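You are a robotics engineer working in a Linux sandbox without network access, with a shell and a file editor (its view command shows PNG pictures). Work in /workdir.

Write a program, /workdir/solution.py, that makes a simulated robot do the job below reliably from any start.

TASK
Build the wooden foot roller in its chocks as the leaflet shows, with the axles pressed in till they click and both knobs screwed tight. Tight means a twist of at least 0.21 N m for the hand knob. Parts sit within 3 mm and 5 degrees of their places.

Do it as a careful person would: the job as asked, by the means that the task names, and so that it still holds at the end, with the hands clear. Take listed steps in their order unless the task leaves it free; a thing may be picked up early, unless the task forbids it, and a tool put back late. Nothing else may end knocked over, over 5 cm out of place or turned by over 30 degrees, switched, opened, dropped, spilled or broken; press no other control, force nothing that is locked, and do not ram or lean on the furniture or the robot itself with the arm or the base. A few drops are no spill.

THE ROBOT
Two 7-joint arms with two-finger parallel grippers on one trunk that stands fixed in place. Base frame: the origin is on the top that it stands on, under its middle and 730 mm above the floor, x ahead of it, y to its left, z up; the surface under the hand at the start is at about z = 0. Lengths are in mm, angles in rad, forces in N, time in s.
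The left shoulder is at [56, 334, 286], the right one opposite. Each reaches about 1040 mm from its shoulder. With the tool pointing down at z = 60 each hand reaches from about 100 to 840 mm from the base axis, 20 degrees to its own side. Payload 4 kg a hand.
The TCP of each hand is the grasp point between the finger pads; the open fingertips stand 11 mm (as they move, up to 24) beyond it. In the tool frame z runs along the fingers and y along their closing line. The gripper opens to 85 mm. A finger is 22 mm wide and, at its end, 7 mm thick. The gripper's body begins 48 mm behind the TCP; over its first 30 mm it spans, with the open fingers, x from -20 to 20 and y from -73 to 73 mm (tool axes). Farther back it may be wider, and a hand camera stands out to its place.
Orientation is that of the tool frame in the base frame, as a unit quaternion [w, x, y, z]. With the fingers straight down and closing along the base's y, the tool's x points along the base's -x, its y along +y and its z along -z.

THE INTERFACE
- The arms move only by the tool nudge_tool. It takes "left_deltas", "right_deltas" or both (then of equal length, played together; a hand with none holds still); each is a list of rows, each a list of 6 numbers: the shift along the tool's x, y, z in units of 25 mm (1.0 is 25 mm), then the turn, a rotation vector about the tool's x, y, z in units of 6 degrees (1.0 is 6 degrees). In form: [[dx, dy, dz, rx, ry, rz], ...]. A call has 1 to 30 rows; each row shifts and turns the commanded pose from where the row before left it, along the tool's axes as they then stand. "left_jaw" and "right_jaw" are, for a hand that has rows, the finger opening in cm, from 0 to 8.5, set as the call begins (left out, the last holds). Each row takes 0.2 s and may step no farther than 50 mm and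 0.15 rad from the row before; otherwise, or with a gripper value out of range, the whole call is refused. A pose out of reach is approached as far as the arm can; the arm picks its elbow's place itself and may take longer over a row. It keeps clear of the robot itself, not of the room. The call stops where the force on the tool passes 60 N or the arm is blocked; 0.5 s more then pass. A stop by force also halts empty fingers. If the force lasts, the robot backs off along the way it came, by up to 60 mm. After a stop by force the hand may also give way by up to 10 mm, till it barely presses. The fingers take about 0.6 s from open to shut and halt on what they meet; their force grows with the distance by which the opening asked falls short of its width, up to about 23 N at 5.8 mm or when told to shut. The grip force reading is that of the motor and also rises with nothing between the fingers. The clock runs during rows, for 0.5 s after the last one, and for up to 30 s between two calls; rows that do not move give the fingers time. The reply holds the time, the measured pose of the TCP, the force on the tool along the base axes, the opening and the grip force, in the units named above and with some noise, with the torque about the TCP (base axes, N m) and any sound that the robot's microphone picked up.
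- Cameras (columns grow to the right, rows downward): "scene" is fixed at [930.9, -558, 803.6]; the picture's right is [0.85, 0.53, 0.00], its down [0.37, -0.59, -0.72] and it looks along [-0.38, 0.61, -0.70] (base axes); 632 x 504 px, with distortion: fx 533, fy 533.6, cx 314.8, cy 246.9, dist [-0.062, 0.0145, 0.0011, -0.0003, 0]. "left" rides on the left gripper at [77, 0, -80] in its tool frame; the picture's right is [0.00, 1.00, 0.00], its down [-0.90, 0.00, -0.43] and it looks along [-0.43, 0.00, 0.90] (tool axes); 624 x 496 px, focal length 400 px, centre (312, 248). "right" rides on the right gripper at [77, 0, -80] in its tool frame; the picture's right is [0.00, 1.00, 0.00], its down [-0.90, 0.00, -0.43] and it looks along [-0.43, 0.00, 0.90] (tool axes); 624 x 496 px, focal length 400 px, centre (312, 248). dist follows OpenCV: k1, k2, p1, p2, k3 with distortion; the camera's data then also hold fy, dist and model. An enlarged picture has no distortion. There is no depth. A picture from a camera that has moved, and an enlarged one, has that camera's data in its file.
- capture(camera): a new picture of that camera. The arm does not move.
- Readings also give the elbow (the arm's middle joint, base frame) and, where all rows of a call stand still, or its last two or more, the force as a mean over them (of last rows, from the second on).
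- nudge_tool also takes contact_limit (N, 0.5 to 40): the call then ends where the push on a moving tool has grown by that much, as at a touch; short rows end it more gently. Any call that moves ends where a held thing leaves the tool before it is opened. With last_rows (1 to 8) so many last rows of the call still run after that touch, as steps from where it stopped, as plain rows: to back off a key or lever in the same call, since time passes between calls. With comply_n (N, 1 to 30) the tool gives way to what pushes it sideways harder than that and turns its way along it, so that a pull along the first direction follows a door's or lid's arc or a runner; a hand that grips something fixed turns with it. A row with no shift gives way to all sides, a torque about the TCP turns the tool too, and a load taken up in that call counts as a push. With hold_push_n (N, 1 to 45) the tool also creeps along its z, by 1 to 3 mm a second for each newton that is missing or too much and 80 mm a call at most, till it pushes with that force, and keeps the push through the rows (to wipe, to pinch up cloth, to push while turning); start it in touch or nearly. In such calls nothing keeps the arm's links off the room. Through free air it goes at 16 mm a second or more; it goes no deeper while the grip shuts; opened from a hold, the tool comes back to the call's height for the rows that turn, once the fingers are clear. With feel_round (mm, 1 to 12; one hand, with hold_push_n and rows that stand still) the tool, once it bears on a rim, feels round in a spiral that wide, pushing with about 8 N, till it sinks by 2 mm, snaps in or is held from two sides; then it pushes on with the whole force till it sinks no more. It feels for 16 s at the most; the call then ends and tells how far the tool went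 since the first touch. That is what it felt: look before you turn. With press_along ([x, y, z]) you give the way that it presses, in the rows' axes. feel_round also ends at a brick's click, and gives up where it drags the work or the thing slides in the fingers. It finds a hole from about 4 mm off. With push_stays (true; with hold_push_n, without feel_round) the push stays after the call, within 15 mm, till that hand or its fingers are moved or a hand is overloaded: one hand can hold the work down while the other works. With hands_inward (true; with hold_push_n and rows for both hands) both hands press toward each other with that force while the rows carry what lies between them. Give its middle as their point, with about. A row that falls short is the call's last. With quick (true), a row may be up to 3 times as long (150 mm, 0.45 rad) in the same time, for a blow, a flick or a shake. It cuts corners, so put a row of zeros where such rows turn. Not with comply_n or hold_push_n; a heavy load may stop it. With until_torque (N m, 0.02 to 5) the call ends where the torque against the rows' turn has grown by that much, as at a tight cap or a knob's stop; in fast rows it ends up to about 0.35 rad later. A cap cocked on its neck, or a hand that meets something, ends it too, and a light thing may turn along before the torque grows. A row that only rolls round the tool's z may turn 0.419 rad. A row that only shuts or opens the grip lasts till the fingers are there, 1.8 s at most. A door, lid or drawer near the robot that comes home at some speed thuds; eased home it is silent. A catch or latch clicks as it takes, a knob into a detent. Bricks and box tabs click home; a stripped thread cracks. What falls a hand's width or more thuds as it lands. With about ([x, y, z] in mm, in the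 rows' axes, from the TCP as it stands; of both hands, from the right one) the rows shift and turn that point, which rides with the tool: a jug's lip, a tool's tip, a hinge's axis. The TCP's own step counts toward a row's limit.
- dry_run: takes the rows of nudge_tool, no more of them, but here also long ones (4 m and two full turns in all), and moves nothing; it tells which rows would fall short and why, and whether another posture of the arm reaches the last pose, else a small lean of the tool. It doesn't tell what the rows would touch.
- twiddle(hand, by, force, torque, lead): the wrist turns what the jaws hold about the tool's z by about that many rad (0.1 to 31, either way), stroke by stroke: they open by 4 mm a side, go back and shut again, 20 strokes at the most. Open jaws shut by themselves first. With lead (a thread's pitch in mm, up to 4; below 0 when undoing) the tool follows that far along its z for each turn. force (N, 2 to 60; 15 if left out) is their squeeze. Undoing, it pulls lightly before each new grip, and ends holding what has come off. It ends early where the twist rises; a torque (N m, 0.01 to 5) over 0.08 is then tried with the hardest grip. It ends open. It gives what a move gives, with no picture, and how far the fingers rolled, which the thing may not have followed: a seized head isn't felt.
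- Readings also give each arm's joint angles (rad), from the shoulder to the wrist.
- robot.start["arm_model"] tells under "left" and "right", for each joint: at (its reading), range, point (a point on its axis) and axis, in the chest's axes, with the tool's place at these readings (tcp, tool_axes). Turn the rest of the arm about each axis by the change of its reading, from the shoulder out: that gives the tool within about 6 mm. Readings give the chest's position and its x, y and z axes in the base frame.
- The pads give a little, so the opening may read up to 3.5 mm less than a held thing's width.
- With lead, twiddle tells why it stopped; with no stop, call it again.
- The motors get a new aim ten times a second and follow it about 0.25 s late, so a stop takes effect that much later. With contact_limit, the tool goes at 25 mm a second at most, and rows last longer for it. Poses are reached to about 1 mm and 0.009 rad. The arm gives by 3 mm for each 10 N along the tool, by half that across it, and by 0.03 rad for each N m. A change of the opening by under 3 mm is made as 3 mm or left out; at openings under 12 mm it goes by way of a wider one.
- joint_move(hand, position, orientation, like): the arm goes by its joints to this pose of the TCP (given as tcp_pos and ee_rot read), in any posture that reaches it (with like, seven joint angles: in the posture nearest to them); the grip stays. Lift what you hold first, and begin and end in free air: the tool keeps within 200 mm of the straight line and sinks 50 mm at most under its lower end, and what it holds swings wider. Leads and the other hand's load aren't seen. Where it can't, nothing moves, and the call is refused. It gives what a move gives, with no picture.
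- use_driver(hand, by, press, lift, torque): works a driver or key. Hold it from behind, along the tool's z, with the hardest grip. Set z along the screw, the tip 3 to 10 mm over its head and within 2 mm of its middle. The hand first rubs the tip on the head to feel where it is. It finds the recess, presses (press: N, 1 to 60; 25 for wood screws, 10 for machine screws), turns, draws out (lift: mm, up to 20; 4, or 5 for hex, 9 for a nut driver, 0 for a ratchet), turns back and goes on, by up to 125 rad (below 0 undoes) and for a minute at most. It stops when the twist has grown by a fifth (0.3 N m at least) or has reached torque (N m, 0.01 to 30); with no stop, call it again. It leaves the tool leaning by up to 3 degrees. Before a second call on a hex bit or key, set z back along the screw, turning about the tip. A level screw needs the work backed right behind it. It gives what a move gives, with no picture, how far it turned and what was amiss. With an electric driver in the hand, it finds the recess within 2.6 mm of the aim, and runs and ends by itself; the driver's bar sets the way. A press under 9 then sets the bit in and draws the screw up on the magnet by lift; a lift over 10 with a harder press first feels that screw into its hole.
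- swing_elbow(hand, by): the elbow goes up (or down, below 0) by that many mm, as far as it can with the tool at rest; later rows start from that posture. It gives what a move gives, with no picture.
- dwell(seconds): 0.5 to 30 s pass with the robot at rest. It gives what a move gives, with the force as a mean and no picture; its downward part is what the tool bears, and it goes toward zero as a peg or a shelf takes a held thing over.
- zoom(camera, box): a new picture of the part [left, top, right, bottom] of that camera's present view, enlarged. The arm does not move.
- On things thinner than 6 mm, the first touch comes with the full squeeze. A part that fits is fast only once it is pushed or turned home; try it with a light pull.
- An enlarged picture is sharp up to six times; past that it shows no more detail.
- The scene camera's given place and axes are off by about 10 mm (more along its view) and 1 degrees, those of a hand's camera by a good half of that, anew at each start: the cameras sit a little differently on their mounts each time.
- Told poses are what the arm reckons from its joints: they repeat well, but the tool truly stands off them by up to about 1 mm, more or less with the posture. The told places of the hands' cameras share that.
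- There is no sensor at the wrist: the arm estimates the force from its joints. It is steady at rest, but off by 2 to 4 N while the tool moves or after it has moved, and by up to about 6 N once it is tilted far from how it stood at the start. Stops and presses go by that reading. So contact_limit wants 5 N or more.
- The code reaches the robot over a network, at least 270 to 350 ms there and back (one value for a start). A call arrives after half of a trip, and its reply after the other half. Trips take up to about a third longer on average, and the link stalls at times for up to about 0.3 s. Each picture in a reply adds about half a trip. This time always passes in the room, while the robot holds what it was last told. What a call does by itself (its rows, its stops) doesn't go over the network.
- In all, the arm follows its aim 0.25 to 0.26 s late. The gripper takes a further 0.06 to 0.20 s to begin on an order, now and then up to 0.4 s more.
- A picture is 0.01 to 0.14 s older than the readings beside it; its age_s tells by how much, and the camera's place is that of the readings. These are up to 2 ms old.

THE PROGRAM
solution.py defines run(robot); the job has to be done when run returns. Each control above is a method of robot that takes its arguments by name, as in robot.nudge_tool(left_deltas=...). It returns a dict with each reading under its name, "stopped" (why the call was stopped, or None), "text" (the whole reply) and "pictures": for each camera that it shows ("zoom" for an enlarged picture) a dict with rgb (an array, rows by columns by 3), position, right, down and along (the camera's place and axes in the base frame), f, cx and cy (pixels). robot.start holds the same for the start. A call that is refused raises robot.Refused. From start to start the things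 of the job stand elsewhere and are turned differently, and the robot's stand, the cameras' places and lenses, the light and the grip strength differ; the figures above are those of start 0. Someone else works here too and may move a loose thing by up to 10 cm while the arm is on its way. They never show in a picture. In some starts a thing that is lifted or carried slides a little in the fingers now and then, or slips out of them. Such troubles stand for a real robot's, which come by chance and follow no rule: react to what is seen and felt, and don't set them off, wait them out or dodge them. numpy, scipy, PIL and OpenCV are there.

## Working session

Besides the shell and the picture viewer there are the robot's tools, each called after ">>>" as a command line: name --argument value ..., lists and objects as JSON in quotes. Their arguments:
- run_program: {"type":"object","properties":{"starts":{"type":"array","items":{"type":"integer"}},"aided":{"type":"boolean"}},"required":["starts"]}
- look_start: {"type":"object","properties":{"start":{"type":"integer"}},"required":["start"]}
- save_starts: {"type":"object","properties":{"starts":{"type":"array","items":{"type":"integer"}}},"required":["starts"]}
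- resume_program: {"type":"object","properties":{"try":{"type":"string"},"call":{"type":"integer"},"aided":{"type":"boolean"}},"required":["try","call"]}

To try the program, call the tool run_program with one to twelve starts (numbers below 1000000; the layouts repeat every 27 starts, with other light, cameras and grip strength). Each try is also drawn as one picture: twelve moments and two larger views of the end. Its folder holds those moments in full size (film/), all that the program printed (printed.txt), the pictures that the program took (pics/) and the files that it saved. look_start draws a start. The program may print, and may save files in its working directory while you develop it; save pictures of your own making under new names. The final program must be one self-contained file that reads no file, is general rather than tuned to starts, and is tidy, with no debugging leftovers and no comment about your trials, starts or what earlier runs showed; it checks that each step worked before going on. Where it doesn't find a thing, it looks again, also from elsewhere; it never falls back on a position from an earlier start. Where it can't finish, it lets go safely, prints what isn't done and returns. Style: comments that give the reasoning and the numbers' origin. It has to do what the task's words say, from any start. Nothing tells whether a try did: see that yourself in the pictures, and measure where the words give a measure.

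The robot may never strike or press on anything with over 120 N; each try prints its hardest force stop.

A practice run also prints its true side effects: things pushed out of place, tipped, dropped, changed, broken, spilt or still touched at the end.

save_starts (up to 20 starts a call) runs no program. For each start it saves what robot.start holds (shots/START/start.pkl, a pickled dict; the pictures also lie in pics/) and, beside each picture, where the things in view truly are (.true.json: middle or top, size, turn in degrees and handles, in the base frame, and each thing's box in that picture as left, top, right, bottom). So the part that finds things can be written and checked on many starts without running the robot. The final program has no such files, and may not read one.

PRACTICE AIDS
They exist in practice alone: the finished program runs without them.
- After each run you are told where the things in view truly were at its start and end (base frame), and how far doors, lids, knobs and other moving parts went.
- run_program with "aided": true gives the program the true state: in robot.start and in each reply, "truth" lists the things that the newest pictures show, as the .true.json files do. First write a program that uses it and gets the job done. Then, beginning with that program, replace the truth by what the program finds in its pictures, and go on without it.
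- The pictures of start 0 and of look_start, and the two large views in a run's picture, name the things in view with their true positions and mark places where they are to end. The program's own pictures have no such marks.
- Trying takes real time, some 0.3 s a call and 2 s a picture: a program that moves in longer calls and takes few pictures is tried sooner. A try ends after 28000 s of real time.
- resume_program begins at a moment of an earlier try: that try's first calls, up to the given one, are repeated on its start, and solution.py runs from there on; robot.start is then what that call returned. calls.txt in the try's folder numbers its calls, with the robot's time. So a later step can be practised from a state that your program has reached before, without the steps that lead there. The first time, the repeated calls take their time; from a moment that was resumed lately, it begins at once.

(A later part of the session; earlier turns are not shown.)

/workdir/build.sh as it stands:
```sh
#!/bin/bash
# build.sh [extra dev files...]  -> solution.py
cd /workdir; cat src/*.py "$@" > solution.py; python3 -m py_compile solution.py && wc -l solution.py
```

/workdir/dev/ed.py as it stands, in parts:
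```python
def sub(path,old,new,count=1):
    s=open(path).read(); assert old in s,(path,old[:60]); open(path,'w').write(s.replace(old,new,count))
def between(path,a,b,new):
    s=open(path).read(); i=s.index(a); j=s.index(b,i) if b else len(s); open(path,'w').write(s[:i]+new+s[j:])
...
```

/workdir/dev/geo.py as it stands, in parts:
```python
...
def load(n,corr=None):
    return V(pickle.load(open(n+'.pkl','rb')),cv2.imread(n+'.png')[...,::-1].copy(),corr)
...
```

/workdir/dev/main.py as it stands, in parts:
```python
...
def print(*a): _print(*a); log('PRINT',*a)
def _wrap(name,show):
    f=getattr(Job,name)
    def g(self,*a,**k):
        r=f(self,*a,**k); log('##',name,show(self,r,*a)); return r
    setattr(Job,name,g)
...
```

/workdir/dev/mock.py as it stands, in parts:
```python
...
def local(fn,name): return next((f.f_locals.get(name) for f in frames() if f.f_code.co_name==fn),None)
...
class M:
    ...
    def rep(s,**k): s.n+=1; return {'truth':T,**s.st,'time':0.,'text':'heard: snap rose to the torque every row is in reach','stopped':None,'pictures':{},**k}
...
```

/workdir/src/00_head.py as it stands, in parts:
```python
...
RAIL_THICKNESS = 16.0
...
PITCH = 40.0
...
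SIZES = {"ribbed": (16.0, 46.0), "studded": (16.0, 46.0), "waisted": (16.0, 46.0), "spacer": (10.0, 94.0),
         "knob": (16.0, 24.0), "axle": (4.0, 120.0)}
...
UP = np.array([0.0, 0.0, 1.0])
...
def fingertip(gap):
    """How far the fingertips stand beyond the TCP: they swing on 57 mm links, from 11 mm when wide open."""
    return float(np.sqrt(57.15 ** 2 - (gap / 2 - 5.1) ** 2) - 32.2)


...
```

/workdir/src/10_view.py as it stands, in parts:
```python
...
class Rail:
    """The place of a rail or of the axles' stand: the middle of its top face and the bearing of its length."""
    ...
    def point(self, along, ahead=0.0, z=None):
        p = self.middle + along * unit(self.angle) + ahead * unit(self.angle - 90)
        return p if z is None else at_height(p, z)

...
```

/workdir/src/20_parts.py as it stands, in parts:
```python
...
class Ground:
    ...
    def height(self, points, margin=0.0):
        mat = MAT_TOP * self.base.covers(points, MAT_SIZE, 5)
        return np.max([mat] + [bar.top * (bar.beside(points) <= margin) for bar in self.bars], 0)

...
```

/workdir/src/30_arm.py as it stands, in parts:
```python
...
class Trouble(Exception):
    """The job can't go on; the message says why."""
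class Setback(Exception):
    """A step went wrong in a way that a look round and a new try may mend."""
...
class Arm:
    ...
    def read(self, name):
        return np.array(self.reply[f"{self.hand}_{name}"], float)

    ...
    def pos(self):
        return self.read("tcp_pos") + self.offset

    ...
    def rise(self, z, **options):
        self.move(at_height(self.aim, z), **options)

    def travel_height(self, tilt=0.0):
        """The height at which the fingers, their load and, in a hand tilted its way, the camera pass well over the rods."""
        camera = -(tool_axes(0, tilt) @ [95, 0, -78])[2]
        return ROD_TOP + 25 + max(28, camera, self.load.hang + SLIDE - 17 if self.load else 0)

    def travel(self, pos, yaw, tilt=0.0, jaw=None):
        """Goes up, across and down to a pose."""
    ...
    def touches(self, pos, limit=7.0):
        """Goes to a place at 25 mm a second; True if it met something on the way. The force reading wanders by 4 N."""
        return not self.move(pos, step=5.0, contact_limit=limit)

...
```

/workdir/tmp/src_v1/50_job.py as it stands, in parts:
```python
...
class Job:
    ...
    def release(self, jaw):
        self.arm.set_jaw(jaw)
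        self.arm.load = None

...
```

```bash
cd /workdir && sed -n 270,520p src/50_job.py
```

```text
            if load.kind == "axle" and abs(load.axis[2]) > 0.5:   # it can't stand on the mat, so it is laid over
                load.tilt = 45
            for part, pos, yaw in self.resting_places(takers)[:60]:
                if arm.can_take(pos, yaw, load.tilt) and (not part.lying or self.righting_grips(part)):
                    break
            else:
                raise Setback(f"there is no free spot for the {load.kind} part")
        arm.travel(pos + 30 * UP, yaw, load.tilt)
        arm.touches(pos - 10 * UP)
        arm.release(round(arm.gap) + 16)
        self.parts += [part] if part else []
        arm.rise(arm.aim[2] + 50, step=15)

    def hand_over(self):
        """Passes an axle that was pinched as it lay to the other hand, which takes it by its top as from the stand.

        Both hands lean outward by 45 degrees and so stand at right angles; the taker's camera is underneath.
        """
        giver, taker, load = self.arm, self.other(self.arm), self.arm.load
        half, depth = SIZES["axle"][1] / 2, PALM - 3
        giver.travel(giver.rail.point(giver.side * 30, -60, 330), *((giver.side * 90, 45) if load.axis[0] > 0 else (giver.side * 270, -45)))
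        top = giver.pos + giver.rot @ (load.middle + half * load.axis)
        top = taker.rail.point(*giver.rail.local(top), top[2])   # each arm has its own measure of the rail
        way = tool_axes(taker.side * 270, -45)[:, 2]
        taker.travel(top - 50 * way, taker.side * 270, -45, 24)
        taker.touches(top + depth * way)
        taker.close_on(2 * SIZES["axle"][0])
        taker.load, giver.load = Load("axle", [0, 0, half - depth], -UP), None
        giver.set_jaw(30)
        giver.move(giver.aim - 80 * giver.aim_rot[:, 2], loaded=True)
        self.use(taker)

    def lanes(self, part):
        """The pushes, as (length, direction), after which a hemmed-in part could be taken, shortest first.

        A long part slides along itself; a short one is pushed along the base rail, which is what hems it in.
        """
        ground, lanes = self.ground(), []
        line = part.axis if part.lying and part.length > 60 else unit(self.base.angle)
        walls = [block for block in self.blocks(but=part) if block.top > ground.height(part.middle)]
        stood = part.middle
        for way in (line, -line):
            for length in range(30, 241, 30):
                part.middle = stood + length * way
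                if not self.base.covers(part.middle, MAT_SIZE) or min(wall.beside(part.middle + part.extent(way) * way) for wall in walls) < 1:
                    break
                if self.shifting_grips(part) or self.righting_grips(part):
                    lanes.append((length + 15, way))
                    break
        part.middle = stood
        return sorted(lanes, key=lambda lane: lane[0])

    def shove(self, part):
        """Pushes a part clear with the shut fingers, if there is room for that; a new look round must follow."""
        blocks, floor = self.blocks(but=part), self.ground().height(part.middle)
        for (length, way), aside, tilt, arm in itertools.product(self.lanes(part), (0, 10, -10), (0, -12, -24), self.arms):
            for yaw in yaws_at(arm, bearing(way) + 90, 180):
                rot = tool_axes(yaw, tilt)
                tip = part.middle - part.extent(way) * way - 18 * way + aside * np.cross(UP, way)
                start = at_height(tip, floor + 3.5 + 11 * abs(rot[2, 0])) - fingertip(0) * rot[:, 2]
                lane = [start + distance * way for distance in np.linspace(0, length + 10, 8)]
                if all(arm.reaches(p + 50 * UP, yaw, tilt) and np.isfinite(crowding(self.base, blocks, p, yaw, tilt, 0)) for p in lane):
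                    self.use(arm).travel(start + 140 * UP, yaw, tilt, 0)
                    arm.descend(start - 2.5 * UP)
                    arm.touches(lane[-1] - 2.5 * UP, 15)
                    raise Setback(f"the {part.kind} part had to be pushed clear")

    def fetch(self, parts):
        """Does one step towards standing one of these parts where it can be taken well. False if there is no room."""
        for ways in (self.righting_grips, self.shifting_grips):
            grips = [grip for part in parts for grip in ways(part)[:20]]
            for grip in sorted(grips, key=lambda grip: grip.cost + 0.2 * level(grip.part.middle - grip.arm.shoulder)):
                if self.use(grip.arm).can_take(grip.place(self.ground()), grip.yaw, grip.tilt):
                    slot = next(slot for slot in self.open if slot.kind == grip.part.kind)
                    if not self.take(grip):
                        return True
                    if slot.kind == "axle" and grip.part.lying and ways == self.righting_grips:
                        self.hand_over()
                        self.fit(slot)
                    else:
                        self.put_down(self.fitters(slot))
                    return True
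        for part in parts:
            if part.lying or part.kind != "axle":
                self.shove(part)
        return False

    # ----- Fitting -----

    def lower(self, place, rim, bottom):
        """Brings the load over a place on the base rail, past the height `rim`, till it is felt to rest at `bottom`."""
        arm, load, width, clicks = self.arm, self.arm.load, self.arm.gap, self.arm.clicks
        yaw = self.yaw_at_rail(arm, arm.rail)
        target = planned = load.resting(arm.rail.point(place, 0, bottom), yaw)[2]
        # A lower roller has to slide down the last 30 mm by itself, as the axle's top would meet the palm.
        short = max(0.0, rim + 4 - PALM - target[2])
        try:
            arm.travel(target + UP * (rim - bottom + SLIDE + 8), yaw)
            for aside in (7, -7, 0, 0):
                if not arm.touches(target + UP * (short if short > 8 else -8)):
                    if short > 8:
                        return
                    raise Setback(f"there is nothing for the {load.kind} part to rest on")
                # An early touch, but past the rim, means that it is home and has slid in the fingers.
                if arm.clicks > clicks or arm.pos[2] - target[2] < min(SLIDE, rim - bottom - 2):
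                    return
                if not arm.feel_round():   # the fingers centre it between them, so it can be off only along the pads
                    target = planned + aside * unit(yaw)
                    arm.touches(at_height(target, arm.aim[2]))
                elif load.kind == "axle" or arm.pos[2] - target[2] < SLIDE:
                    return
                else:
                    target = at_height(arm.aim, target[2])
            raise Setback(f"the {load.kind} part won't go on")
        except Setback:
            if arm.load is not None or level(arm.pos - target) > 6:
                raise
        # It slipped out right over its place and may have fallen home, so the fingers feel for it there.
        arm.set_jaw(round(width) + 16)
        arm.descend(target + (short - 2) * UP)
        arm.close_on(width)
        arm.load = load

    def advance(self, slots):
        """Fits a part in one of these slots, or does what has to come first."""
        needed = [part for part in self.parts if any(slot.kind == part.kind for slot in self.open)]
        # What has fallen on the rail or against the chocks would be hemmed in by the next parts.
        if self.fetch([part for part in needed if self.base.covers(part.middle, CHOCKS_SIZE, 18)]):
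            return
        if slots[0].kind == "rail":
            return self.fit_top_rail(slots[0])
        choice, parts = self.choose(slots), [part for part in needed if any(slot.kind == part.kind for slot in slots)]
        if choice is not None:
            if self.take(choice[0]):
                self.fit(choice[1])
        elif not parts:
            raise Setback("parts are missing: " + ", ".join(f"{count} {kind}" for kind, count in self.missing().items()))
        elif not self.fetch(parts):   # its nearest neighbour may be what is in the way
            others = sorted((part for part in needed if part not in parts), key=lambda part: level(part.middle - parts[0].middle))
            if not self.fetch([part for part in others[:1] if level(part.middle - parts[0].middle) < 150]):
                raise Setback(f"there is no room to take the {parts[0].kind} part")

    def fit(self, slot):
        if slot.kind == "axle":
            self.press_axle(slot)
        elif slot.kind == "knob":
            self.lower(slot.place, ROD_TOP, ROD_TOP - KNOB_CUP)
            self.screw_knob(slot)
        else:
            self.lower(slot.place, ROD_TOP if slot.kind == "spacer" else AXLE_TOP, slot.bottom)
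        self.arm.release(2 * SIZES[slot.kind][0] + 16)
        self.open.remove(slot)

    def press_axle(self, slot):
        """Presses in steps of some 5 N till it clicks. It slides up to the palm at 16 N, so a rim shows by its height."""
        arm, before = self.arm, self.arm.clicks
        self.lower(slot.place, RAIL_TOP, slot.bottom + 1)
        for _ in range(3):
            for _ in range(16):
                in_hole = arm.pos[2] < AXLE_TOP - PALM + 8
                if arm.clicks > before or arm.read("ft_force")[2] > (48 if in_hole else 24):
                    break
                arm.rise(arm.aim[2] - 4, loaded=True)
            arm.rise(arm.pos[2] + 1, loaded=True)
            if arm.clicks > before:
                return
            arm.feel_round()
        arm.release(30)
        raise Trouble("an axle won't click")

    def screw_knob(self, slot):
        """Runs the knob down its thread, about six turns, and then measures how tight it is."""
        arm = self.arm
        over, yaw = arm.rail.point(slot.place), arm.yaw
        arm.load = None   # the rod holds it from here on
        for _ in range(6):
            arm.call("twiddle", hand=arm.hand, by=25, lead=THREAD_PITCH, torque=0.35, force=15)
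            tight = arm.said("rose to the torque")
            arm.adopt()
            arm.move(at_height(over, max(arm.aim[2], slot.bottom + SIZES["knob"][1] + 2)), yaw, 0, jaw=48, rest=1)
            if tight and self.twist() > 0.28:
                return
        raise Trouble("a knob won't come tight")

    def twist(self):
        """The twist (N m) that the knob bears: it is turned on with the hardest grip, up to 0.4 or till the pads slip.

        Single readings wander by 0.15 N m, so three are averaged, and the aim lies well over the 0.21 asked for.
        """
        arm, yaw = self.arm, self.arm.yaw
        arm.set_jaw(0)
        slack = []
        for _ in range(3):
            arm.move(rest=3, loaded=True)
            slack.append(arm.read("moment")[2])
        twists = []
        while len(twists) < 3 or (len(twists) < 15 and np.mean(twists[-3:]) < 0.4):
            arm.move(yaw=arm.yaw - 1.5, rest=3, loaded=True)
            twists.append(arm.read("moment")[2] - np.mean(slack))
        arm.set_jaw(48)
        arm.move(yaw=yaw)
        return float(np.mean(twists[-3:]))

    def fit_top_rail(self, slot):
        if self.top is None:
            raise Setback("the top rail is missing")
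        arm = self.use(min(self.arms, key=lambda arm: level(self.top.middle - arm.shoulder) - 60 * (arm is self.arm)))
        arm.travel(self.top.point(-arm.side * 30, 0, 260), self.yaw_at_rail(arm, self.top), jaw=85)
        top = find_top_rail(arm.look())
        if top is None:
            raise Setback("the top rail is not where it was seen")
        self.top, yaw, jaw = top, self.yaw_at_rail(arm, top), RAIL_SIZE[1] + 10
        blocks = self.blocks(but=top)
        # The fingertips end 4 mm over the mat. Beside the rollers there may be room for the hand at the rail's ends only.
        ways = [(crowding(self.base, blocks, top.point(along, 0, RAIL_TOP + 9), yaw, 0, jaw) + 0.6 * abs(along), along)
                for along in range(-130, 131, 10)]
        cost, along = min(ways)
        if not np.isfinite(cost):
            raise Setback("there is no room to take the top rail")
        arm.travel(top.point(along, 0, 170), yaw, jaw=jaw)
        arm.descend(top.point(along, 0, RAIL_TOP + 9))
        holes = holes_near(arm.look(), top, TOP_PLACES, TOP_HOLE_RADIUS)
        if len(holes) < 2 or level(Rail.through(list(holes), list(holes.values())).point(along) - top.point(along)) > 4:
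            raise Setback("the top rail is not where it was seen")
        top = Rail.through(list(holes), list(holes.values()))
        arm.close_on(RAIL_SIZE[1])
        if abs(along) > 20:   # too far from its middle to lift it: it is drawn clear and taken anew
            away = 25 * np.sign(self.base.local(top.middle)[1]) * unit(self.base.angle - 90)
            arm.move(arm.aim + away, step=5, loaded=True)
            self.top = Rail(top.middle + away, top.angle)
            return arm.set_jaw(jaw)
        arm.load = Load("rail", (top.middle - UP * RAIL_THICKNESS / 2 - arm.pos) @ tool_axes(yaw), -UP)
        arm.rise(arm.aim[2] + 25, step=8)
        self.lower(slot.place, ROD_TOP, slot.bottom)
        arm.release(jaw + 10)
        self.top = Rail(self.base.point(0, 0, slot.bottom + RAIL_THICKNESS), self.base.angle)
        self.open.remove(slot)


def run(robot):
    job = Job(robot)
    try:
        job.run()
    except (Trouble, Setback, robot.Refused) as trouble:
        undone = [name for name, slots in STEPS.items() if any(slot in job.open for slot in slots)]
        print(f"Not finished, as {trouble}. Not done: {', '.join(undone)}.")
        job.let_go()
    else:
        job.arm.park()
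        print("The foot roller is built.")
```

```bash
cd /workdir && cat dev/mock.py && cat dev/inject.py dev/mk.sh dev/main.py dev/log.py tmp/mm.sh
```

```text
# control-flow test of solution.py with a kinematic mock and a simple world (vision results patched). args: layout seed p_touch p_slip
import sys,os,pickle,json,numpy as np,tempfile,copy
from scipy.spatial.transform import Rotation as Ro
arg=lambda i,d:type(d)(sys.argv[i]) if len(sys.argv)>i else d
n=arg(1,0); rng=np.random.default_rng(arg(2,0)); P=arg(3,0.); PS=arg(4,0.)
os.chdir(tempfile.mkdtemp()); G={'__name__':'sol'}; exec(compile(open('/workdir/solution.py').read(),'solution.py','exec'),G); globals().update({k:v for k,v in G.items() if not k.startswith('__') and k not in('print',)})
th={}
for c in ['scene','left','right']:
    for t in json.load(open(f'/workdir/shots/{n}/pics/000_{c}.true.json'))['things']: th[(t['name'],tuple(t['centre']))]=t
T=list(th.values()); sp=[t['centre'] for t in T if t['name']=='spacer']; base=Rail([sp[0][0]-100,np.mean(sp,0)[1],28],90)
tr=[t for t in T if 'holes' in t['name']][0]; stand=Rail(base.point(-300,-95,36),90)
W=[Part(t['name'].split()[0],t['centre'],unit(t['yaw']+90.) if t['tilt']>45 else UP) for t in T if 'roller' in t['name'] or t['name']=='spacer']+[Part('knob',base.point(350,-90,24)),Part('knob',base.point(400,130,24))]
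W+=[Part('axle',stand.point(p,0,76)) for p in STAND_PLACES]; held={}
def frames():
    f=sys._getframe()
    while f: yield f; f=f.f_back
def job(): return next(f.f_locals['self'] for f in frames() if isinstance(f.f_locals.get('self'),Job))
def local(fn,name): return next((f.f_locals.get(name) for f in frames() if f.f_code.co_name==fn),None)
def drop(kind,p):
    j=job(); g=j.ground()
    for _ in range(300):
        q=Part(kind,p+np.r_[rng.normal(0,40+_/4,2),0],unit(rng.uniform(0,360)) if rng.random()<.7 or kind=='axle' else UP*(rng.choice([1,-1]) if kind=='knob' else 1))
        if kind=='axle' and rng.random()<.4: q=Part(kind,base.point(rng.uniform(-80,60),rng.choice([-41,-60,-83])),unit(90.))
        q.middle[2]=g.height(q.middle)+(q.radius if q.lying else q.length/2); pts=q.spine() if q.lying else q.middle[None]
        if base.covers(q.middle,MAT_SIZE) and min(b.beside(pts).min() for b in j.round_things())>q.radius: break
    W.append(q); print('  DROP',kind,np.round(base.local(q.middle)),int(q.middle[2]),q.axis.round(1))
class M:
    class Refused(Exception): pass
    def __init__(s):
        s.start=pickle.load(open(f'/workdir/shots/{n}/start.pkl','rb')); s.st={k:v for k,v in s.start.items() if k not in('pictures','arm_model')}; s.n=0
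    def rep(s,**k): s.n+=1; return {'truth':T,**s.st,'time':0.,'text':'heard: snap rose to the torque every row is in reach','stopped':None,'pictures':{},**k}
    def nudge_tool(s,**k):
        h='left' if 'left_deltas' in k else 'right'; p=np.array(s.st[h+'_tcp_pos'],float); R=Ro.from_quat(np.roll(s.st[h+'_ee_rot'],-1)); assert 1<=len(k[h+'_deltas'])<=30
        for r in k[h+'_deltas']:
            r=np.array(r); assert np.linalg.norm(r[:3])<=2 and np.linalg.norm(r[3:])*6<=8.59,r
            p+=R.apply(r[:3]*25); R=R*Ro.from_rotvec(r[3:]*6,degrees=True)
        s.st[h+'_tcp_pos']=p.tolist(); s.st[h+'_ee_rot']=np.roll(R.as_quat(),1).tolist(); s.st[h+'_moment']=[0,0,0.5*np.any(np.array(k[h+'_deltas'])[:,5])]; R=R.as_matrix()
        if local('shove','lane') and k.get('contact_limit')==15:
            q=min(W,key=lambda q:level(q.middle-local('shove','part').middle)); q.middle=q.middle+local('shove','length')*local('shove','way'); print('  shove',local('shove','length'),local('shove','aside'),local('shove','tilt'))
        if h+'_jaw' in k:
            assert 0<=k[h+'_jaw']<=8.5; w=local('close_on','width') or 0; gr=local('take','grip')
            if w and gr:
                q=min(W,key=lambda q:level(q.middle-gr.part.middle)); W.remove(q); held[h]=(q.kind,(q.middle-p)@R,q.axis@R)
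                if not q.upright or gr.tilt: print('  take',h,q.kind,'yaw',round(gr.yaw),'tilt',gr.tilt,'turn',gr.turn,'along',gr.along,'ends' if gr.by_ends else '','cost',round(gr.cost))
            elif w and local('hand_over','load'):
                o=[x for x in held][0]; kind,m,a=held.pop(o); Ro_=Ro.from_quat(np.roll(s.st[o+'_ee_rot'],-1)); held[h]=(kind,(s.st[o+'_tcp_pos']+Ro_.apply(m)-p)@R,Ro_.apply(a)@R); print('  handed',np.round(held[h][1:],1).tolist())
            elif w and local('lower','load'): w=0
            elif k[h+'_jaw'] and h in held and not local('twist','arm') and not local('screw_knob','arm'):
                kind,m,a=held.pop(h); q=Part(kind,p+R@m,R@a)
                if kind not in ONE_WAY_UP and q.axis[2]<-.5: q.axis=-q.axis
                if local('put_down','load'):
                    if kind=='axle' and not q.lying: q.axis=unit(bearing(q.axis))
                    print('  put',kind,np.round(base.local(q.middle)),round(q.middle[2]),q.axis.round(1)); q.middle[2]=12+(q.radius if q.lying else q.length/2); W.append(q)
                elif local('t2','yaw') is not None: drop(kind,p)
                else: assert q.upright and min(level(q.middle-base.point(x)) for x in TOP_PLACES)<3,(q.middle,q.axis)
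            elif k[h+'_jaw'] and local('screw_knob','arm'): held.pop(h,None)
            s.st[h+'_finger_gap']=k[h+'_jaw']*10 or w
        elif h in held and rng.random()<PS and not local('screw_knob','arm') and not local('press_axle','before') is None or (h in held and h+'_jaw' not in k and not local('screw_knob','arm') and rng.random()<PS):
            drop(held.pop(h)[0],p); s.st[h+'_finger_gap']=0.; return s.rep(stopped='x',text='the held thing left the tool')
        if 'feel_round' in k and rng.random()<.7: return s.rep(stopped='x')
        if 'contact_limit' in k and rng.random()<P: return s.rep(stopped='x',text='as much as was asked')
        return s.rep()
    def joint_move(s,hand,position,orientation,like): s.st[hand+'_tcp_pos']=position; s.st[hand+'_ee_rot']=orientation; return s.rep()
    def dry_run(s,**k): assert len(list(k.values())[0])<=30; return s.rep()
    def twiddle(s,**k): return s.rep()
    def dwell(s,**k): return s.rep()
    def capture(s,camera):
        if camera=="scene": return s.rep(truth=T)
        R=Ro.from_quat(np.roll(s.st[camera+'_ee_rot'],-1)).as_matrix(); A=R@CAMERA_AXES
        return s.rep(pictures={camera:{**s.start['pictures'][camera],'position':np.array(s.st[camera+'_tcp_pos'])+R@CAMERA_POS,'right':A[:,0],'down':A[:,1],'along':A[:,2]}})
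done=set()
def both(name,f):
    o=G[name]
    def g(*a,**k):
        if name not in done and name!='lying_parts': done.add(name); o(*a,**k)
        return f(*a,**k)
    G[name]=g
cp=copy.deepcopy
def at(p):
    q=[q for q in W if q.kind==p.kind and level(q.middle-p.middle)<15]; return cp(q[0]) if q else None
def sl(v,g,p,b):
    q=at(p)
    if q and q.kind not in ONE_WAY_UP and q.axis@p.axis<0: q.axis=-q.axis
    return 1,q
both('upright_parts',lambda v,g:[cp(p) if p.kind!='knob' else Part('knob',at_height(p.middle,g.height(p.middle)+12)) for p in W if p.kind=='knob' or(p.upright and p.kind!='axle')])
both('lying_parts',lambda v,g,kind,b,c,d:[Part(kind,p.middle,unit(bearing(p.axis)%180)) for p in W if p.kind==kind and p.lying])
both('find_base_rail',lambda v:base); both('adjust_camera',lambda v,r,f:(f,r,6,.1))
both('find_bar',lambda v,b,size,top,o:(job().top or Rail(at_height(tr['centre'],28),tr['yaw'])) if top==28 else stand)
both('refine_bar',lambda v,b,s:b); both('sight_upright',lambda v,p:at(p) if rng.random()>P/4 else None); both('find_top_rail',lambda v:job().top)
both('sight_lying',sl); both('sight_knob',lambda v,g,p:at(p))
both('holes_near',lambda v,r,pl,rad:{p:r.point(p) for p in pl if rad!=STAND_HOLE_RADIUS or not any(q.upright and level(q.middle-r.point(p))<3 for q in W)})
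_f=Job.fetch; said=set()
def f2(self,parts):
    r=_f(self,parts)
    for p in parts:
        t=f"  STUCK {p.kind} {np.round(base.local(p.middle))} {p.axis.round(1)} near {[(q.kind,np.round(base.local(q.middle)).tolist()) for q in self.parts if q is not p and level(q.middle-p.middle)<130]} open {len(self.open)}"
        if not r and t not in said: said.add(t); print(t)
    return r
Job.fetch=f2
m=M(); G['run'](m); print(m.n,'calls',os.getcwd())

# ---- development only: drops on purpose. PLAN: kind -> list of (nth carry of that kind, phase)
_PLAN=__PLAN__
_lower=Job.lower; _cnt=collections.Counter(); _rng=[None]
def _state(j,tag):
    j.robot.capture(camera='scene'); T=j.robot.truth or []
    log('STATE',tag,[(t['name'][:6],np.round(j.base.local(t['centre'])).astype(int).tolist(),round(t['centre'][2]),t['tilt']) for t in T if t['tilt']>5 or (t['name']=='axle' and 0)])
def _l2(self,place,rim,bottom):
    arm=self.arm; k=arm.load.kind; k='roller' if k in('ribbed','studded','waisted') else k; _cnt[k]+=1
    if _rng[0] is None: _rng[0]=np.random.default_rng(int(abs(self.robot.start['right_tcp_pos'][1])*10))
    rng=_rng[0]
    if _cnt[k] not in _PLAN.get(k,()): return _lower(self,place,rim,bottom)
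    f=rng.uniform(-.1,1.2); travel=arm.travel
    def t2(pos,yaw,*a,**kw):
        del arm.travel
        if f>=1:
            travel(pos,yaw); arm.move(jaw=arm.gap+14,rest=3,loaded=True)
        else:
            to=at_height(pos,arm.aim[2]); p=arm.aim+max(f,0)*(to-arm.aim); arm.move(p,arm.yaw+max(f,0)*(yaw-arm.yaw)); d=level(to-p)
            arm.move(p+min(60,d)*(to-p)/d*(f>0),jaw=arm.gap+14,step=40,rest=3,loaded=True)
        arm.load=None; arm.set_jaw(0); _state(self,f'INJECT {k} f={f:.2f}'); raise Setback('injected '+k)
    arm.travel=t2
    return _lower(self,place,rim,bottom)
Job.lower=_l2
# mk.sh "PLAN dict" -> dev build with injected drops
cd /workdir; sed "s/__PLAN__/$1/" dev/inject.py > tmp/inj.py; ./build.sh dev/log.py dev/main.py tmp/inj.py

_run=run
_print=print
def print(*a): _print(*a); log('PRINT',*a)
def _wrap(name,show):
    f=getattr(Job,name)
    def g(self,*a,**k):
        r=f(self,*a,**k); log('##',name,show(self,r,*a)); return r
    setattr(Job,name,g)
_pp=lambda p:f"{p.kind}{p.middle.round(1).tolist()}{'' if p.upright else p.axis.round(2).tolist()}"
_wrap('survey',lambda s,r,*a:f"{[_pp(p) for p in s.parts]} stand {s.stand and (s.stand.middle.round(1),s.stand.angle)} top {s.top and (s.top.middle.round(1),s.top.angle)} missing {dict(s.missing())}")
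_wrap('choose',lambda s,r,*a:r and f"{r[0].arm.hand} {_pp(r[0].part)} cost {r[0].cost:.0f} yaw {r[0].yaw} {r[1]}")
_wrap('sight',lambda s,r,p:_pp(p))
_wrap('take',lambda s,r,g:f"{r} {g.arm.hand} yaw {g.yaw:.0f} tilt {g.tilt} turn {g.turn} along {g.along} ends {g.by_ends} cost {g.cost:.0f} load {s.arm.load and s.arm.load.middle.round(1)}")
_wrap('twist',lambda s,r:r)
_wrap('put_down',lambda s,r,*a:_pp(s.parts[-1]))
def run(robot):
    _run(_Rob(robot))


# ---- development only: logging wrapper ----
import pickle
from PIL import Image
_LOG=open('log.txt','w')
def log(*a): _LOG.write(" ".join(map(str,a))+"\n"); _LOG.flush()
_call=Arm.call
def _c(self,control,**k):
    _call(self,control,**k); L=self.reply; h=self.hand
    import inspect
    fr=[f.function for f in inspect.stack(0)[1:7] if f.function not in('move','call','run','_c','<module>','_run_code','_run_module_as_main')][:3]
    extra=[l.replace('the force on the tool changed by as much as was asked','TOUCH').split('; the commanded pose')[0][:300] for l in L['text'].split('\n') if l and not l.startswith(('left_','right_','chest','time')) and 'allow' not in l]
    o={a:b for a,b in k.items() if not a.endswith('deltas') and a not in('hand','like','orientation','position')}
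    log(f"{L['time']:.1f} {h[0]} {'<'.join(fr)} {control if control!='nudge_tool' else ''} {o or ''} -> {self.pos.round(1).tolist()} y{wrap(bearing(self.rot[:,1])-90):.1f} F{L[h+'_ft_force']} gap {L[h+'_finger_gap']} {extra or ''}")
Arm.call=_c
_N=[0]
class _Rob:
    def __init__(s,r): s._r=r; s.start=r.start if 'arm_model' in r.start and 'left' in (r.start.get('pictures') or {}) else {**r.start,**{k:v for k,v in pickle.load(open('/workdir/shots/0/start.pkl','rb')).items() if k in('arm_model','pictures')}}; s.Refused=r.Refused; s.truth=r.start.get('truth'); s.pic=None
    def __getattr__(s,n):
        f=getattr(s._r,n)
        def g(**k):
            r=f(**k)
            if r.get('truth') is not None: s.truth=r['truth']
            if r.get('pictures'): s.pic=list(r['pictures'].values())[0]
            return r
        return g
_look=Arm.look
def _l(self,*a,**k):
    v=_look(self,*a,**k); p=self.robot.pic; _N[0]+=1; name=f'v{_N[0]:03d}'
    import inspect
    tag=inspect.stack(0)[1].function
    Image.fromarray(p['rgb']).save(name+'.png')
    d={k:x for k,x in p.items() if k!='rgb'}
    d.update(state={k:x for k,x in self.reply.items() if k not in('pictures','text','arm_model')},truth=self.robot.truth,hand=self.hand,fix=self.fix.copy(),tag=tag,
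             rail=None if self.rail is None else (self.rail.middle,self.rail.angle))
    pickle.dump(d,open(name+'.pkl','wb')); log('   PIC',name,tag,'off',(v.tool_pos-self.pos).round(2)); v.name=name; v.truth=self.robot.truth
    return v
Arm.look=_l
def scene(robot,P,name,w=60):
    sc=robot.start['pictures'].get('scene') or robot.capture(camera='scene')['pictures']['scene']
    q=np.array(P)-sc['position']; d=q@sc['along']
    u,v=q@sc['right']/d*sc['f']+sc['cx'],q@sc['down']/d*sc['f']+sc['cy']
    r=robot.zoom(camera='scene',box=[int(b) for b in(max(u-w,0),max(v-w*.8,0),min(u+w,630),min(v+w*.8,500))])
    Image.fromarray(r['pictures']['zoom']['rgb']).save(name+'.png'); return r.get('truth')
# mm.sh first last
one(){ s=$1; OMP_NUM_THREADS=1 python3 dev/mock.py $(( (s*2)%24 )) $s 0.02 0.025 > tmp/m$s.txt 2>&1; if ! grep -q "is built" tmp/m$s.txt; then echo $s $(grep -c DROP tmp/m$s.txt) $(grep -E "STUCK|Error|free spot|missing" tmp/m$s.txt | uniq | tail -1 | cut -c1-250); fi; }
export -f one; seq $1 $2 | xargs -P2 -I{} bash -c 'one {}'; for s in $(seq $1 $2); do grep -c DROP tmp/m$s.txt; done | paste -sd+ | bc
```

```bash
cd /workdir && python3 - <<'E'
s=open('dev/mock.py').read()
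s=s.replace("""        if 'feel_round' in k and rng""","""        if 'contact_limit' in k and local('lower','load') and not local('descend','self') and p[2]<local('lower','target')[2]:
            s.st[h+'_tcp_pos'][2]=local('lower','target')[2]; return s.rep(stopped='x',text='as much as was asked')
        if 'feel_round' in k and rng""")
open('dev/mock.py','w').write(s)
s=open('tmp/mm.sh').read()
s=s.replace("| paste -sd+ | bc","| awk '{s+=$1} END {print s, \"drops\"}'")
open('tmp/mm.sh','w').write(s)
E
./build.sh dev/log.py dev/main.py && time python3 dev/mock.py 0 0 0 0 | tail -8; cat dev/ev.sh dev/lg.sh
```

```text
1740 solution.py
  take right waisted yaw -180 tilt -30 turn 90 along 0.0  cost 51
  put waisted [-303.   17.] 25 [ 0. -0.  1.]
  take right ribbed yaw 0 tilt -30 turn 90 along 0.0  cost 37
  put ribbed [-228.   92.] 25 [-0. -0.  1.]
The foot roller is built.
444 calls /tmp/tmp3k71wcgc
# ev.sh RUN [from] [to] : the events of a run, compact
grep -n -E '^(##|PRINT|STATE)|heard|out of reach|feel_round<' runs/$1/log.txt | python3 -c "
import sys,re
L=[l.rstrip() for l in sys.stdin]; out=[]
for l in L:
    n=int(l.split(':')[0])
    if not int('${2:-0}')<=n<=int('${3:-99999}'): continue
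    if '## survey' in l:
        P=re.findall(r\"'(\w+\[[^']*)'\",l); l=f'{n}:survey {len(P)} '+' '.join(p for p in P if '][' in p or abs(float(p.split(',')[2].strip(' ]'))-{'axl':76,'spa':59,'kno':24}.get(p[:3],35))>1)+' '+l[l.index('missing'):]
    if '## choose' in l: continue
    if l.endswith('turn 0 along -1.0 ends False cost 0') : continue
    l=re.sub(r'\{.*?\} ->|F\[.*?\]|## |the commanded.*','',l) if 'survey' not in l else l
    print(l[:${4:-170}])
"
# lg.sh RUN from to [width]: raw log lines, compact
sed -n "$2,$3p" runs/$1/log.txt | sed -E "s/'contact_limit': /CL/; s/stopped in row ([0-9]+) \((right|left) hand\):/r\1/; s/the commanded pose.*//; s/'(right|left)_jaw': /jaw/; s/ off \[.*//; s/<_l2|<g//g; s/the (right|left) tool went since the first touch/went/" | cut -c1-${4:-150}
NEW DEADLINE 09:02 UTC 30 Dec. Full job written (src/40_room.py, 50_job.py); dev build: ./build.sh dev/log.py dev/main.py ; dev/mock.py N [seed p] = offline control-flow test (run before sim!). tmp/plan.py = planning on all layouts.
Run 014 (aided logs): 27 ok, 33 ok, 36 axle slipped out and lay on the top rail (451,7,32) -> lying axle recovery needed
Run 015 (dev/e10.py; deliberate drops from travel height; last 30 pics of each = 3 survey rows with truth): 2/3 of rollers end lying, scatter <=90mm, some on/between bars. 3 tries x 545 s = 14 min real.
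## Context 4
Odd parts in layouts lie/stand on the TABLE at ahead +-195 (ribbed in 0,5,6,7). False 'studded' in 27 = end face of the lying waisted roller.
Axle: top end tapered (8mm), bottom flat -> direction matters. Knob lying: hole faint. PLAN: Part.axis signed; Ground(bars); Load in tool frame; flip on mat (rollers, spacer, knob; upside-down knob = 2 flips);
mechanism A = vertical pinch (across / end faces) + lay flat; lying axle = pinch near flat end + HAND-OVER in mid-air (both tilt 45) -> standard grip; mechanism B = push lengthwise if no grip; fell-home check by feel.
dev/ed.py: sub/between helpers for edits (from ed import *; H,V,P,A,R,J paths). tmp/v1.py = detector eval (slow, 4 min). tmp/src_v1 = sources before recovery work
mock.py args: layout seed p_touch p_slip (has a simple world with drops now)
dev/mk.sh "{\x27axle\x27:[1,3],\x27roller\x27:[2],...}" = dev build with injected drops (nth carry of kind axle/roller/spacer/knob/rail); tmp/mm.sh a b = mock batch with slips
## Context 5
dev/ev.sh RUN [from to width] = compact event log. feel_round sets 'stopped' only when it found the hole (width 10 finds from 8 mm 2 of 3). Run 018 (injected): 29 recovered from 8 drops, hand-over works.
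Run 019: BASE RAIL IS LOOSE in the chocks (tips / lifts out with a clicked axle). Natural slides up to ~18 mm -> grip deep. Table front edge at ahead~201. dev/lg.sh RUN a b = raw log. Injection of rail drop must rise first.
real	0m21.982s
user	0m21.861s
sys	0m0.323s
```

```bash
cd /workdir && cat dev/ed.py && PYTHONPATH=dev python3 - <<'E'
from ed import *
sub(J,'''        arm.release(jaw + 10)
        self.top = Rail(''','''        arm.release(jaw + 10)
        # It is pressed down between the axles: at its middle and, if it hangs on a rod, at both ends too.
        if not any(self.feel_height(along, slot.bottom + RAIL_THICKNESS) and abs(along) < PITCH for along in (20, 100, -100, -20)):
            raise Trouble("the top rail won't go down")
        self.top = Rail(''')
sub(J,'''    def advance(self, slots):''','''    def feel_height(self, along, z):
        """Presses with the shut fingers on what has been fitted; True if its top is down at this height."""
        arm = self.arm
        seat = arm.rail.point(along, 0, z + fingertip(0))
        arm.travel(seat + 25 * UP, arm.yaw, jaw=0)
        if not arm.touches(seat - 14 * UP, 12):
            raise Setback("a part that was just fitted is not there")
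        return arm.pos[2] < seat[2] + 2.5

    def advance(self, slots):''')
E
sed -n '/def screw_knob/,/def twist/p' src/50_job.py; grep -n -E "twiddle|twist" runs/018_start29/log.txt | cut -c1-260 | head -30
```

```text
def sub(path,old,new,count=1):
    s=open(path).read(); assert old in s,(path,old[:60]); open(path,'w').write(s.replace(old,new,count))
def between(path,a,b,new):
    s=open(path).read(); i=s.index(a); j=s.index(b,i) if b else len(s); open(path,'w').write(s[:i]+new+s[j:])
H,V,P,A,R,J=[f'/workdir/src/{n}.py' for n in('00_head','10_view','20_parts','30_arm','40_room','50_job')]
    def screw_knob(self, slot):
        """Runs the knob down its thread, about six turns, and then measures how tight it is."""
        arm = self.arm
        over, yaw = arm.rail.point(slot.place), arm.yaw
        arm.load = None   # the rod holds it from here on
        for _ in range(6):
            arm.call("twiddle", hand=arm.hand, by=25, lead=THREAD_PITCH, torque=0.35, force=15)
            tight = arm.said("rose to the torque")
            arm.adopt()
            arm.move(at_height(over, max(arm.aim[2], slot.bottom + SIZES["knob"][1] + 2)), yaw, 0, jaw=48, rest=1)
            if tight and self.twist() > 0.28:
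                return
        raise Trouble("a knob won't come tight")

    def twist(self):
1089:1866.2 l screw_knob<fit<advance twiddle {'by': 25, 'lead': 1.25, 'torque': 0.35, 'force': 15} -> [531.4, 147.4, 172.1] y-40.3 F[-2.5, 1.5, 0.8] gap 47.3 ['fingers rolled: 14.835', 'strokes: 6']
1091:1934.1 l screw_knob<fit<advance twiddle {'by': 25, 'lead': 1.25, 'torque': 0.35, 'force': 15} -> [531.9, 147.0, 169.1] y-39.7 F[-2.9, -0.8, 1.2] gap 47.9 ['fingers rolled: 14.835', 'strokes: 6']
1093:1982.9 l screw_knob<fit<advance twiddle {'by': 25, 'lead': 1.25, 'torque': 0.35, 'force': 15} -> [531.9, 147.5, 168.1] y19.8 F[1.1, 1.2, 0.5] gap 47.6 ['fingers rolled: 7.889', 'strokes: 5', 'stopped: the twist at the wrist rose to the torque asked for']
1095:1987.5 l set_jaw<twist<g  {'left_jaw': 0.0} -> [531.9, 147.4, 167.9] y90.2 F[-3.3, 1.4, 0.5] gap 31.6 
1096:1989.1 l twist<g<screw_knob   -> [531.9, 147.4, 167.9] y90.2 F[-3.3, 1.4, 0.5] gap 31.6 
1097:1990.8 l twist<g<screw_knob   -> [531.9, 147.4, 167.9] y90.2 F[-3.3, 1.3, 0.2] gap 31.6 
1098:1992.3 l twist<g<screw_knob   -> [531.9, 147.4, 167.9] y90.0 F[-3.3, 1.4, 0.3] gap 31.6 
1099:1993.9 l twist<g<screw_knob   -> [531.9, 147.4, 167.9] y88.7 F[-2.8, -0.6, -0.2] gap 31.6 
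1100:1995.6 l twist<g<screw_knob   -> [531.9, 147.3, 167.9] y87.4 F[-3.0, -0.1, -0.6] gap 31.1 
1101:1997.2 l twist<g<screw_knob   -> [531.9, 147.3, 168.0] y85.7 F[-3.3, 1.0, -1.0] gap 31.1 
1102:1998.8 l twist<g<screw_knob   -> [531.9, 147.5, 168.0] y84.7 F[-2.5, 0.5, -0.3] gap 31.1 
1103:2000.4 l twist<g<screw_knob   -> [532.0, 147.4, 168.0] y83.2 F[-1.3, 0.6, -0.1] gap 30.8 
1104:2002.0 l twist<g<screw_knob   -> [532.0, 147.6, 168.0] y81.8 F[-1.5, 1.0, 0.0] gap 30.8 
1105:2003.6 l twist<g<screw_knob   -> [532.1, 147.5, 168.0] y80.3 F[-1.6, 0.6, 0.1] gap 31.1 
1106:2005.3 l twist<g<screw_knob   -> [532.1, 147.5, 168.0] y79.0 F[-2.4, -0.1, 0.5] gap 31.1 
1107:2007.1 l set_jaw<twist<g  {'left_jaw': 4.8} -> [532.1, 147.5, 167.9] y78.0 F[-2.5, -0.5, 1.3] gap 48.4 
1108:2008.3 l twist<g<screw_knob   -> [532.1, 147.3, 168.4] y90.2 F[-1.2, 1.2, 0.2] gap 48.4 
1109:## twist 0.43333333333333335
1360:2456.8 r screw_knob<fit<advance twiddle {'by': 25, 'lead': 1.25, 'torque': 0.35, 'force': 15} -> [532.8, -97.0, 169.8] y9.8 F[1.6, 0.3, -1.1] gap 47.6 ['fingers rolled: 17.104', 'strokes: 6']
1363:2531.3 r screw_knob<fit<advance twiddle {'by': 25, 'lead': 1.25, 'torque': 0.35, 'force': 15} -> [533.0, -97.5, 167.8] y8.9 F[0.9, 0.1, -0.4] gap 47.3 ['fingers rolled: 17.104', 'strokes: 6']
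1366:2558.8 r screw_knob<fit<advance twiddle {'by': 25, 'lead': 1.25, 'torque': 0.35, 'force': 15} -> [533.2, -97.8, 167.3] y100.8 F[0.5, 1.1, 0.1] gap 48.4 ['fingers rolled: 3.875', 'strokes: 3', 'stopped: the twist at the wrist rose to the torque asked for']
1368:2565.9 r set_jaw<twist<g  {'right_jaw': 0.0} -> [533.3, -98.0, 167.4] y-90.6 F[-0.2, -0.1, -1.0] gap 31.9 
1369:2567.5 r twist<g<screw_knob   -> [533.3, -98.0, 167.4] y-90.6 F[-0.1, 0.0, -1.0] gap 31.9 
1370:2569.2 r twist<g<screw_knob   -> [533.4, -98.0, 167.4] y-90.6 F[0.1, -0.1, -1.1] gap 31.9 
1371:2570.7 r twist<g<screw_knob   -> [533.4, -98.0, 167.4] y-90.6 F[0.1, -0.2, -1.1] gap 31.9 
1372:2572.3 r twist<g<screw_knob   -> [533.3, -98.0, 167.4] y-91.5 F[0.4, 0.7, -1.2] gap 31.9 
1373:2573.9 r twist<g<screw_knob   -> [533.3, -98.0, 167.4] y-93.0 F[0.0, 0.3, -0.6] gap 31.9 
1374:2575.5 r twist<g<screw_knob   -> [533.3, -98.1, 167.4] y-94.8 F[0.4, 0.6, 0.4] gap 31.9 
1375:2577.1 r twist<g<screw_knob   -> [533.2, -98.0, 167.4] y-96.0 F[0.0, 1.0, 0.5] gap 31.9 
1376:2578.8 r twist<g<screw_knob   -> [533.2, -97.9, 167.4] y-97.9 F[0.3, 0.4, -1.1] gap 31.6 
```

View /workdir/shots/24/pics/000_scene.png

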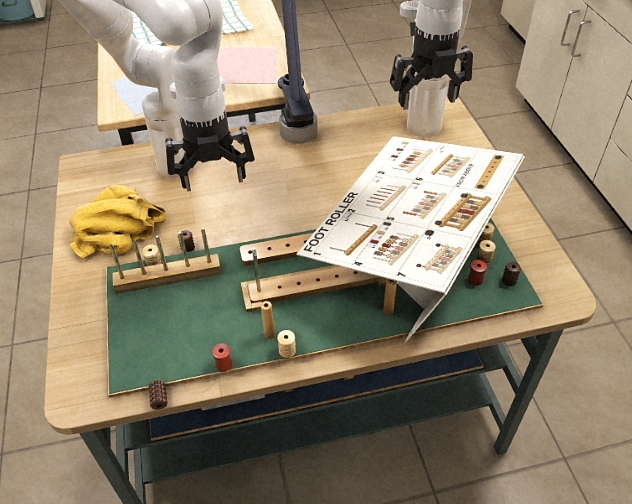

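```bash
cd /workdir && PYTHONPATH=dev python3 - <<'E'
from ed import *
between(J,'    def feel_height(','    def advance(','''    def is_down(self, along, z):
        """Presses with the shut fingers on what has been fitted, harder if need be; True if its top is at this height."""
        arm = self.arm
        seat = arm.rail.point(along, 0, z + fingertip(0))
        arm.travel(seat + 25 * UP, arm.yaw, jaw=0)
        for _ in range(2):
            if not arm.touches(seat - 14 * UP, 12):
                raise Setback("a part that was just fitted is not there")
            if arm.pos[2] < seat[2] + 2.5:
                return True
        return False

''')
sub(J,'self.feel_height(along','self.is_down(along')
sub(J,'''        self.arm.release(2 * SIZES[slot.kind][0] + 16)
''','''        self.arm.release(2 * SIZES[slot.kind][0] + 16)
        if slot.kind == "knob" and not self.is_down(slot.place, slot.bottom + SIZES["knob"][1]):
            raise Trouble("a knob has jammed on its thread")
''')
sub('dev/inject.py','''        del arm.travel
''','''        del arm.travel
        arm.rise(arm.travel_height())
''')
sub('dev/mock.py','''        if 'feel_round' in k and rng''','''        if 'contact_limit' in k and local('is_down','seat') is not None:
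            s.st[h+'_tcp_pos'][2]=local('is_down','seat')[2]; return s.rep(stopped='x',text='as much as was asked')
        if 'feel_round' in k and rng''')
sub('dev/main.py',"_wrap('twist'","_wrap('is_down',lambda s,r,*a:f'{r} {s.arm.pos[2]-fingertip(0):.1f}')\n_wrap('twist'")
E
./build.sh dev/log.py dev/main.py && python3 dev/mock.py 9 0 0 0 | tail -3; bash tmp/mm.sh 1 8; python3 - <<'E'
import json
for c in ['scene']:
    for t in json.load(open(f'/workdir/shots/24/pics/000_{c}.true.json'))['things']: print(t['name'],t['centre'],t.get('size'),t['yaw'],t['tilt'])
for t in json.load(open(f'/workdir/shots/23/pics/000_scene.true.json'))['things']:
    if 'leaf' in t['name']: print(t)
E
```

```text
1758 solution.py
The foot roller is built.
383 calls /tmp/tmpvcoftwj_
5 2 STUCK axle [ 58. -60.] [0. 1. 0.] near [] open 16
26 drops
ribbed roller [677.0, -169.0, 35.0] [32.0, 30.0, 46.0] 61.0 0
studded roller [620.0, 312.0, 35.0] [32.0, 30.0, 46.0] -4.0 0
waisted roller [600.0, 245.0, 35.0] [32.0, 30.0, 46.0] -101.0 0
studded roller [716.0, -415.0, 15.0] [32.0, 30.0, 46.0] 91.0 90
ribbed roller [553.0, 285.0, 35.0] [32.0, 30.0, 46.0] 90.0 0
studded roller [354.0, -327.0, 23.0] [32.0, 30.0, 46.0] 28.0 0
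ribbed roller [394.0, -402.0, 35.0] [32.0, 30.0, 46.0] 123.0 0
waisted roller [678.0, -290.0, 35.0] [32.0, 30.0, 46.0] -79.0 0
ribbed roller [502.0, 305.0, 35.0] [32.0, 30.0, 46.0] -72.0 0
spacer [633.0, -195.0, 59.0] [20.0, 20.0, 94.0] 90.0 0
spacer [633.0, 45.0, 59.0] [20.0, 20.0, 94.0] 90.0 0
side rail with holes [423.0, -75.0, 20.0] [284.0, 46.0, 16.0] 90.0 0
axle [438.0, -465.0, 76.0] [8.0, 8.0, 120.0] 90.0 0
axle [438.0, -420.0, 76.0] [8.0, 8.0, 120.0] 90.0 0
axle [438.0, -375.0, 76.0] [8.0, 8.0, 120.0] 90.0 0
axle [438.0, -330.0, 76.0] [8.0, 8.0, 120.0] 90.0 0
```

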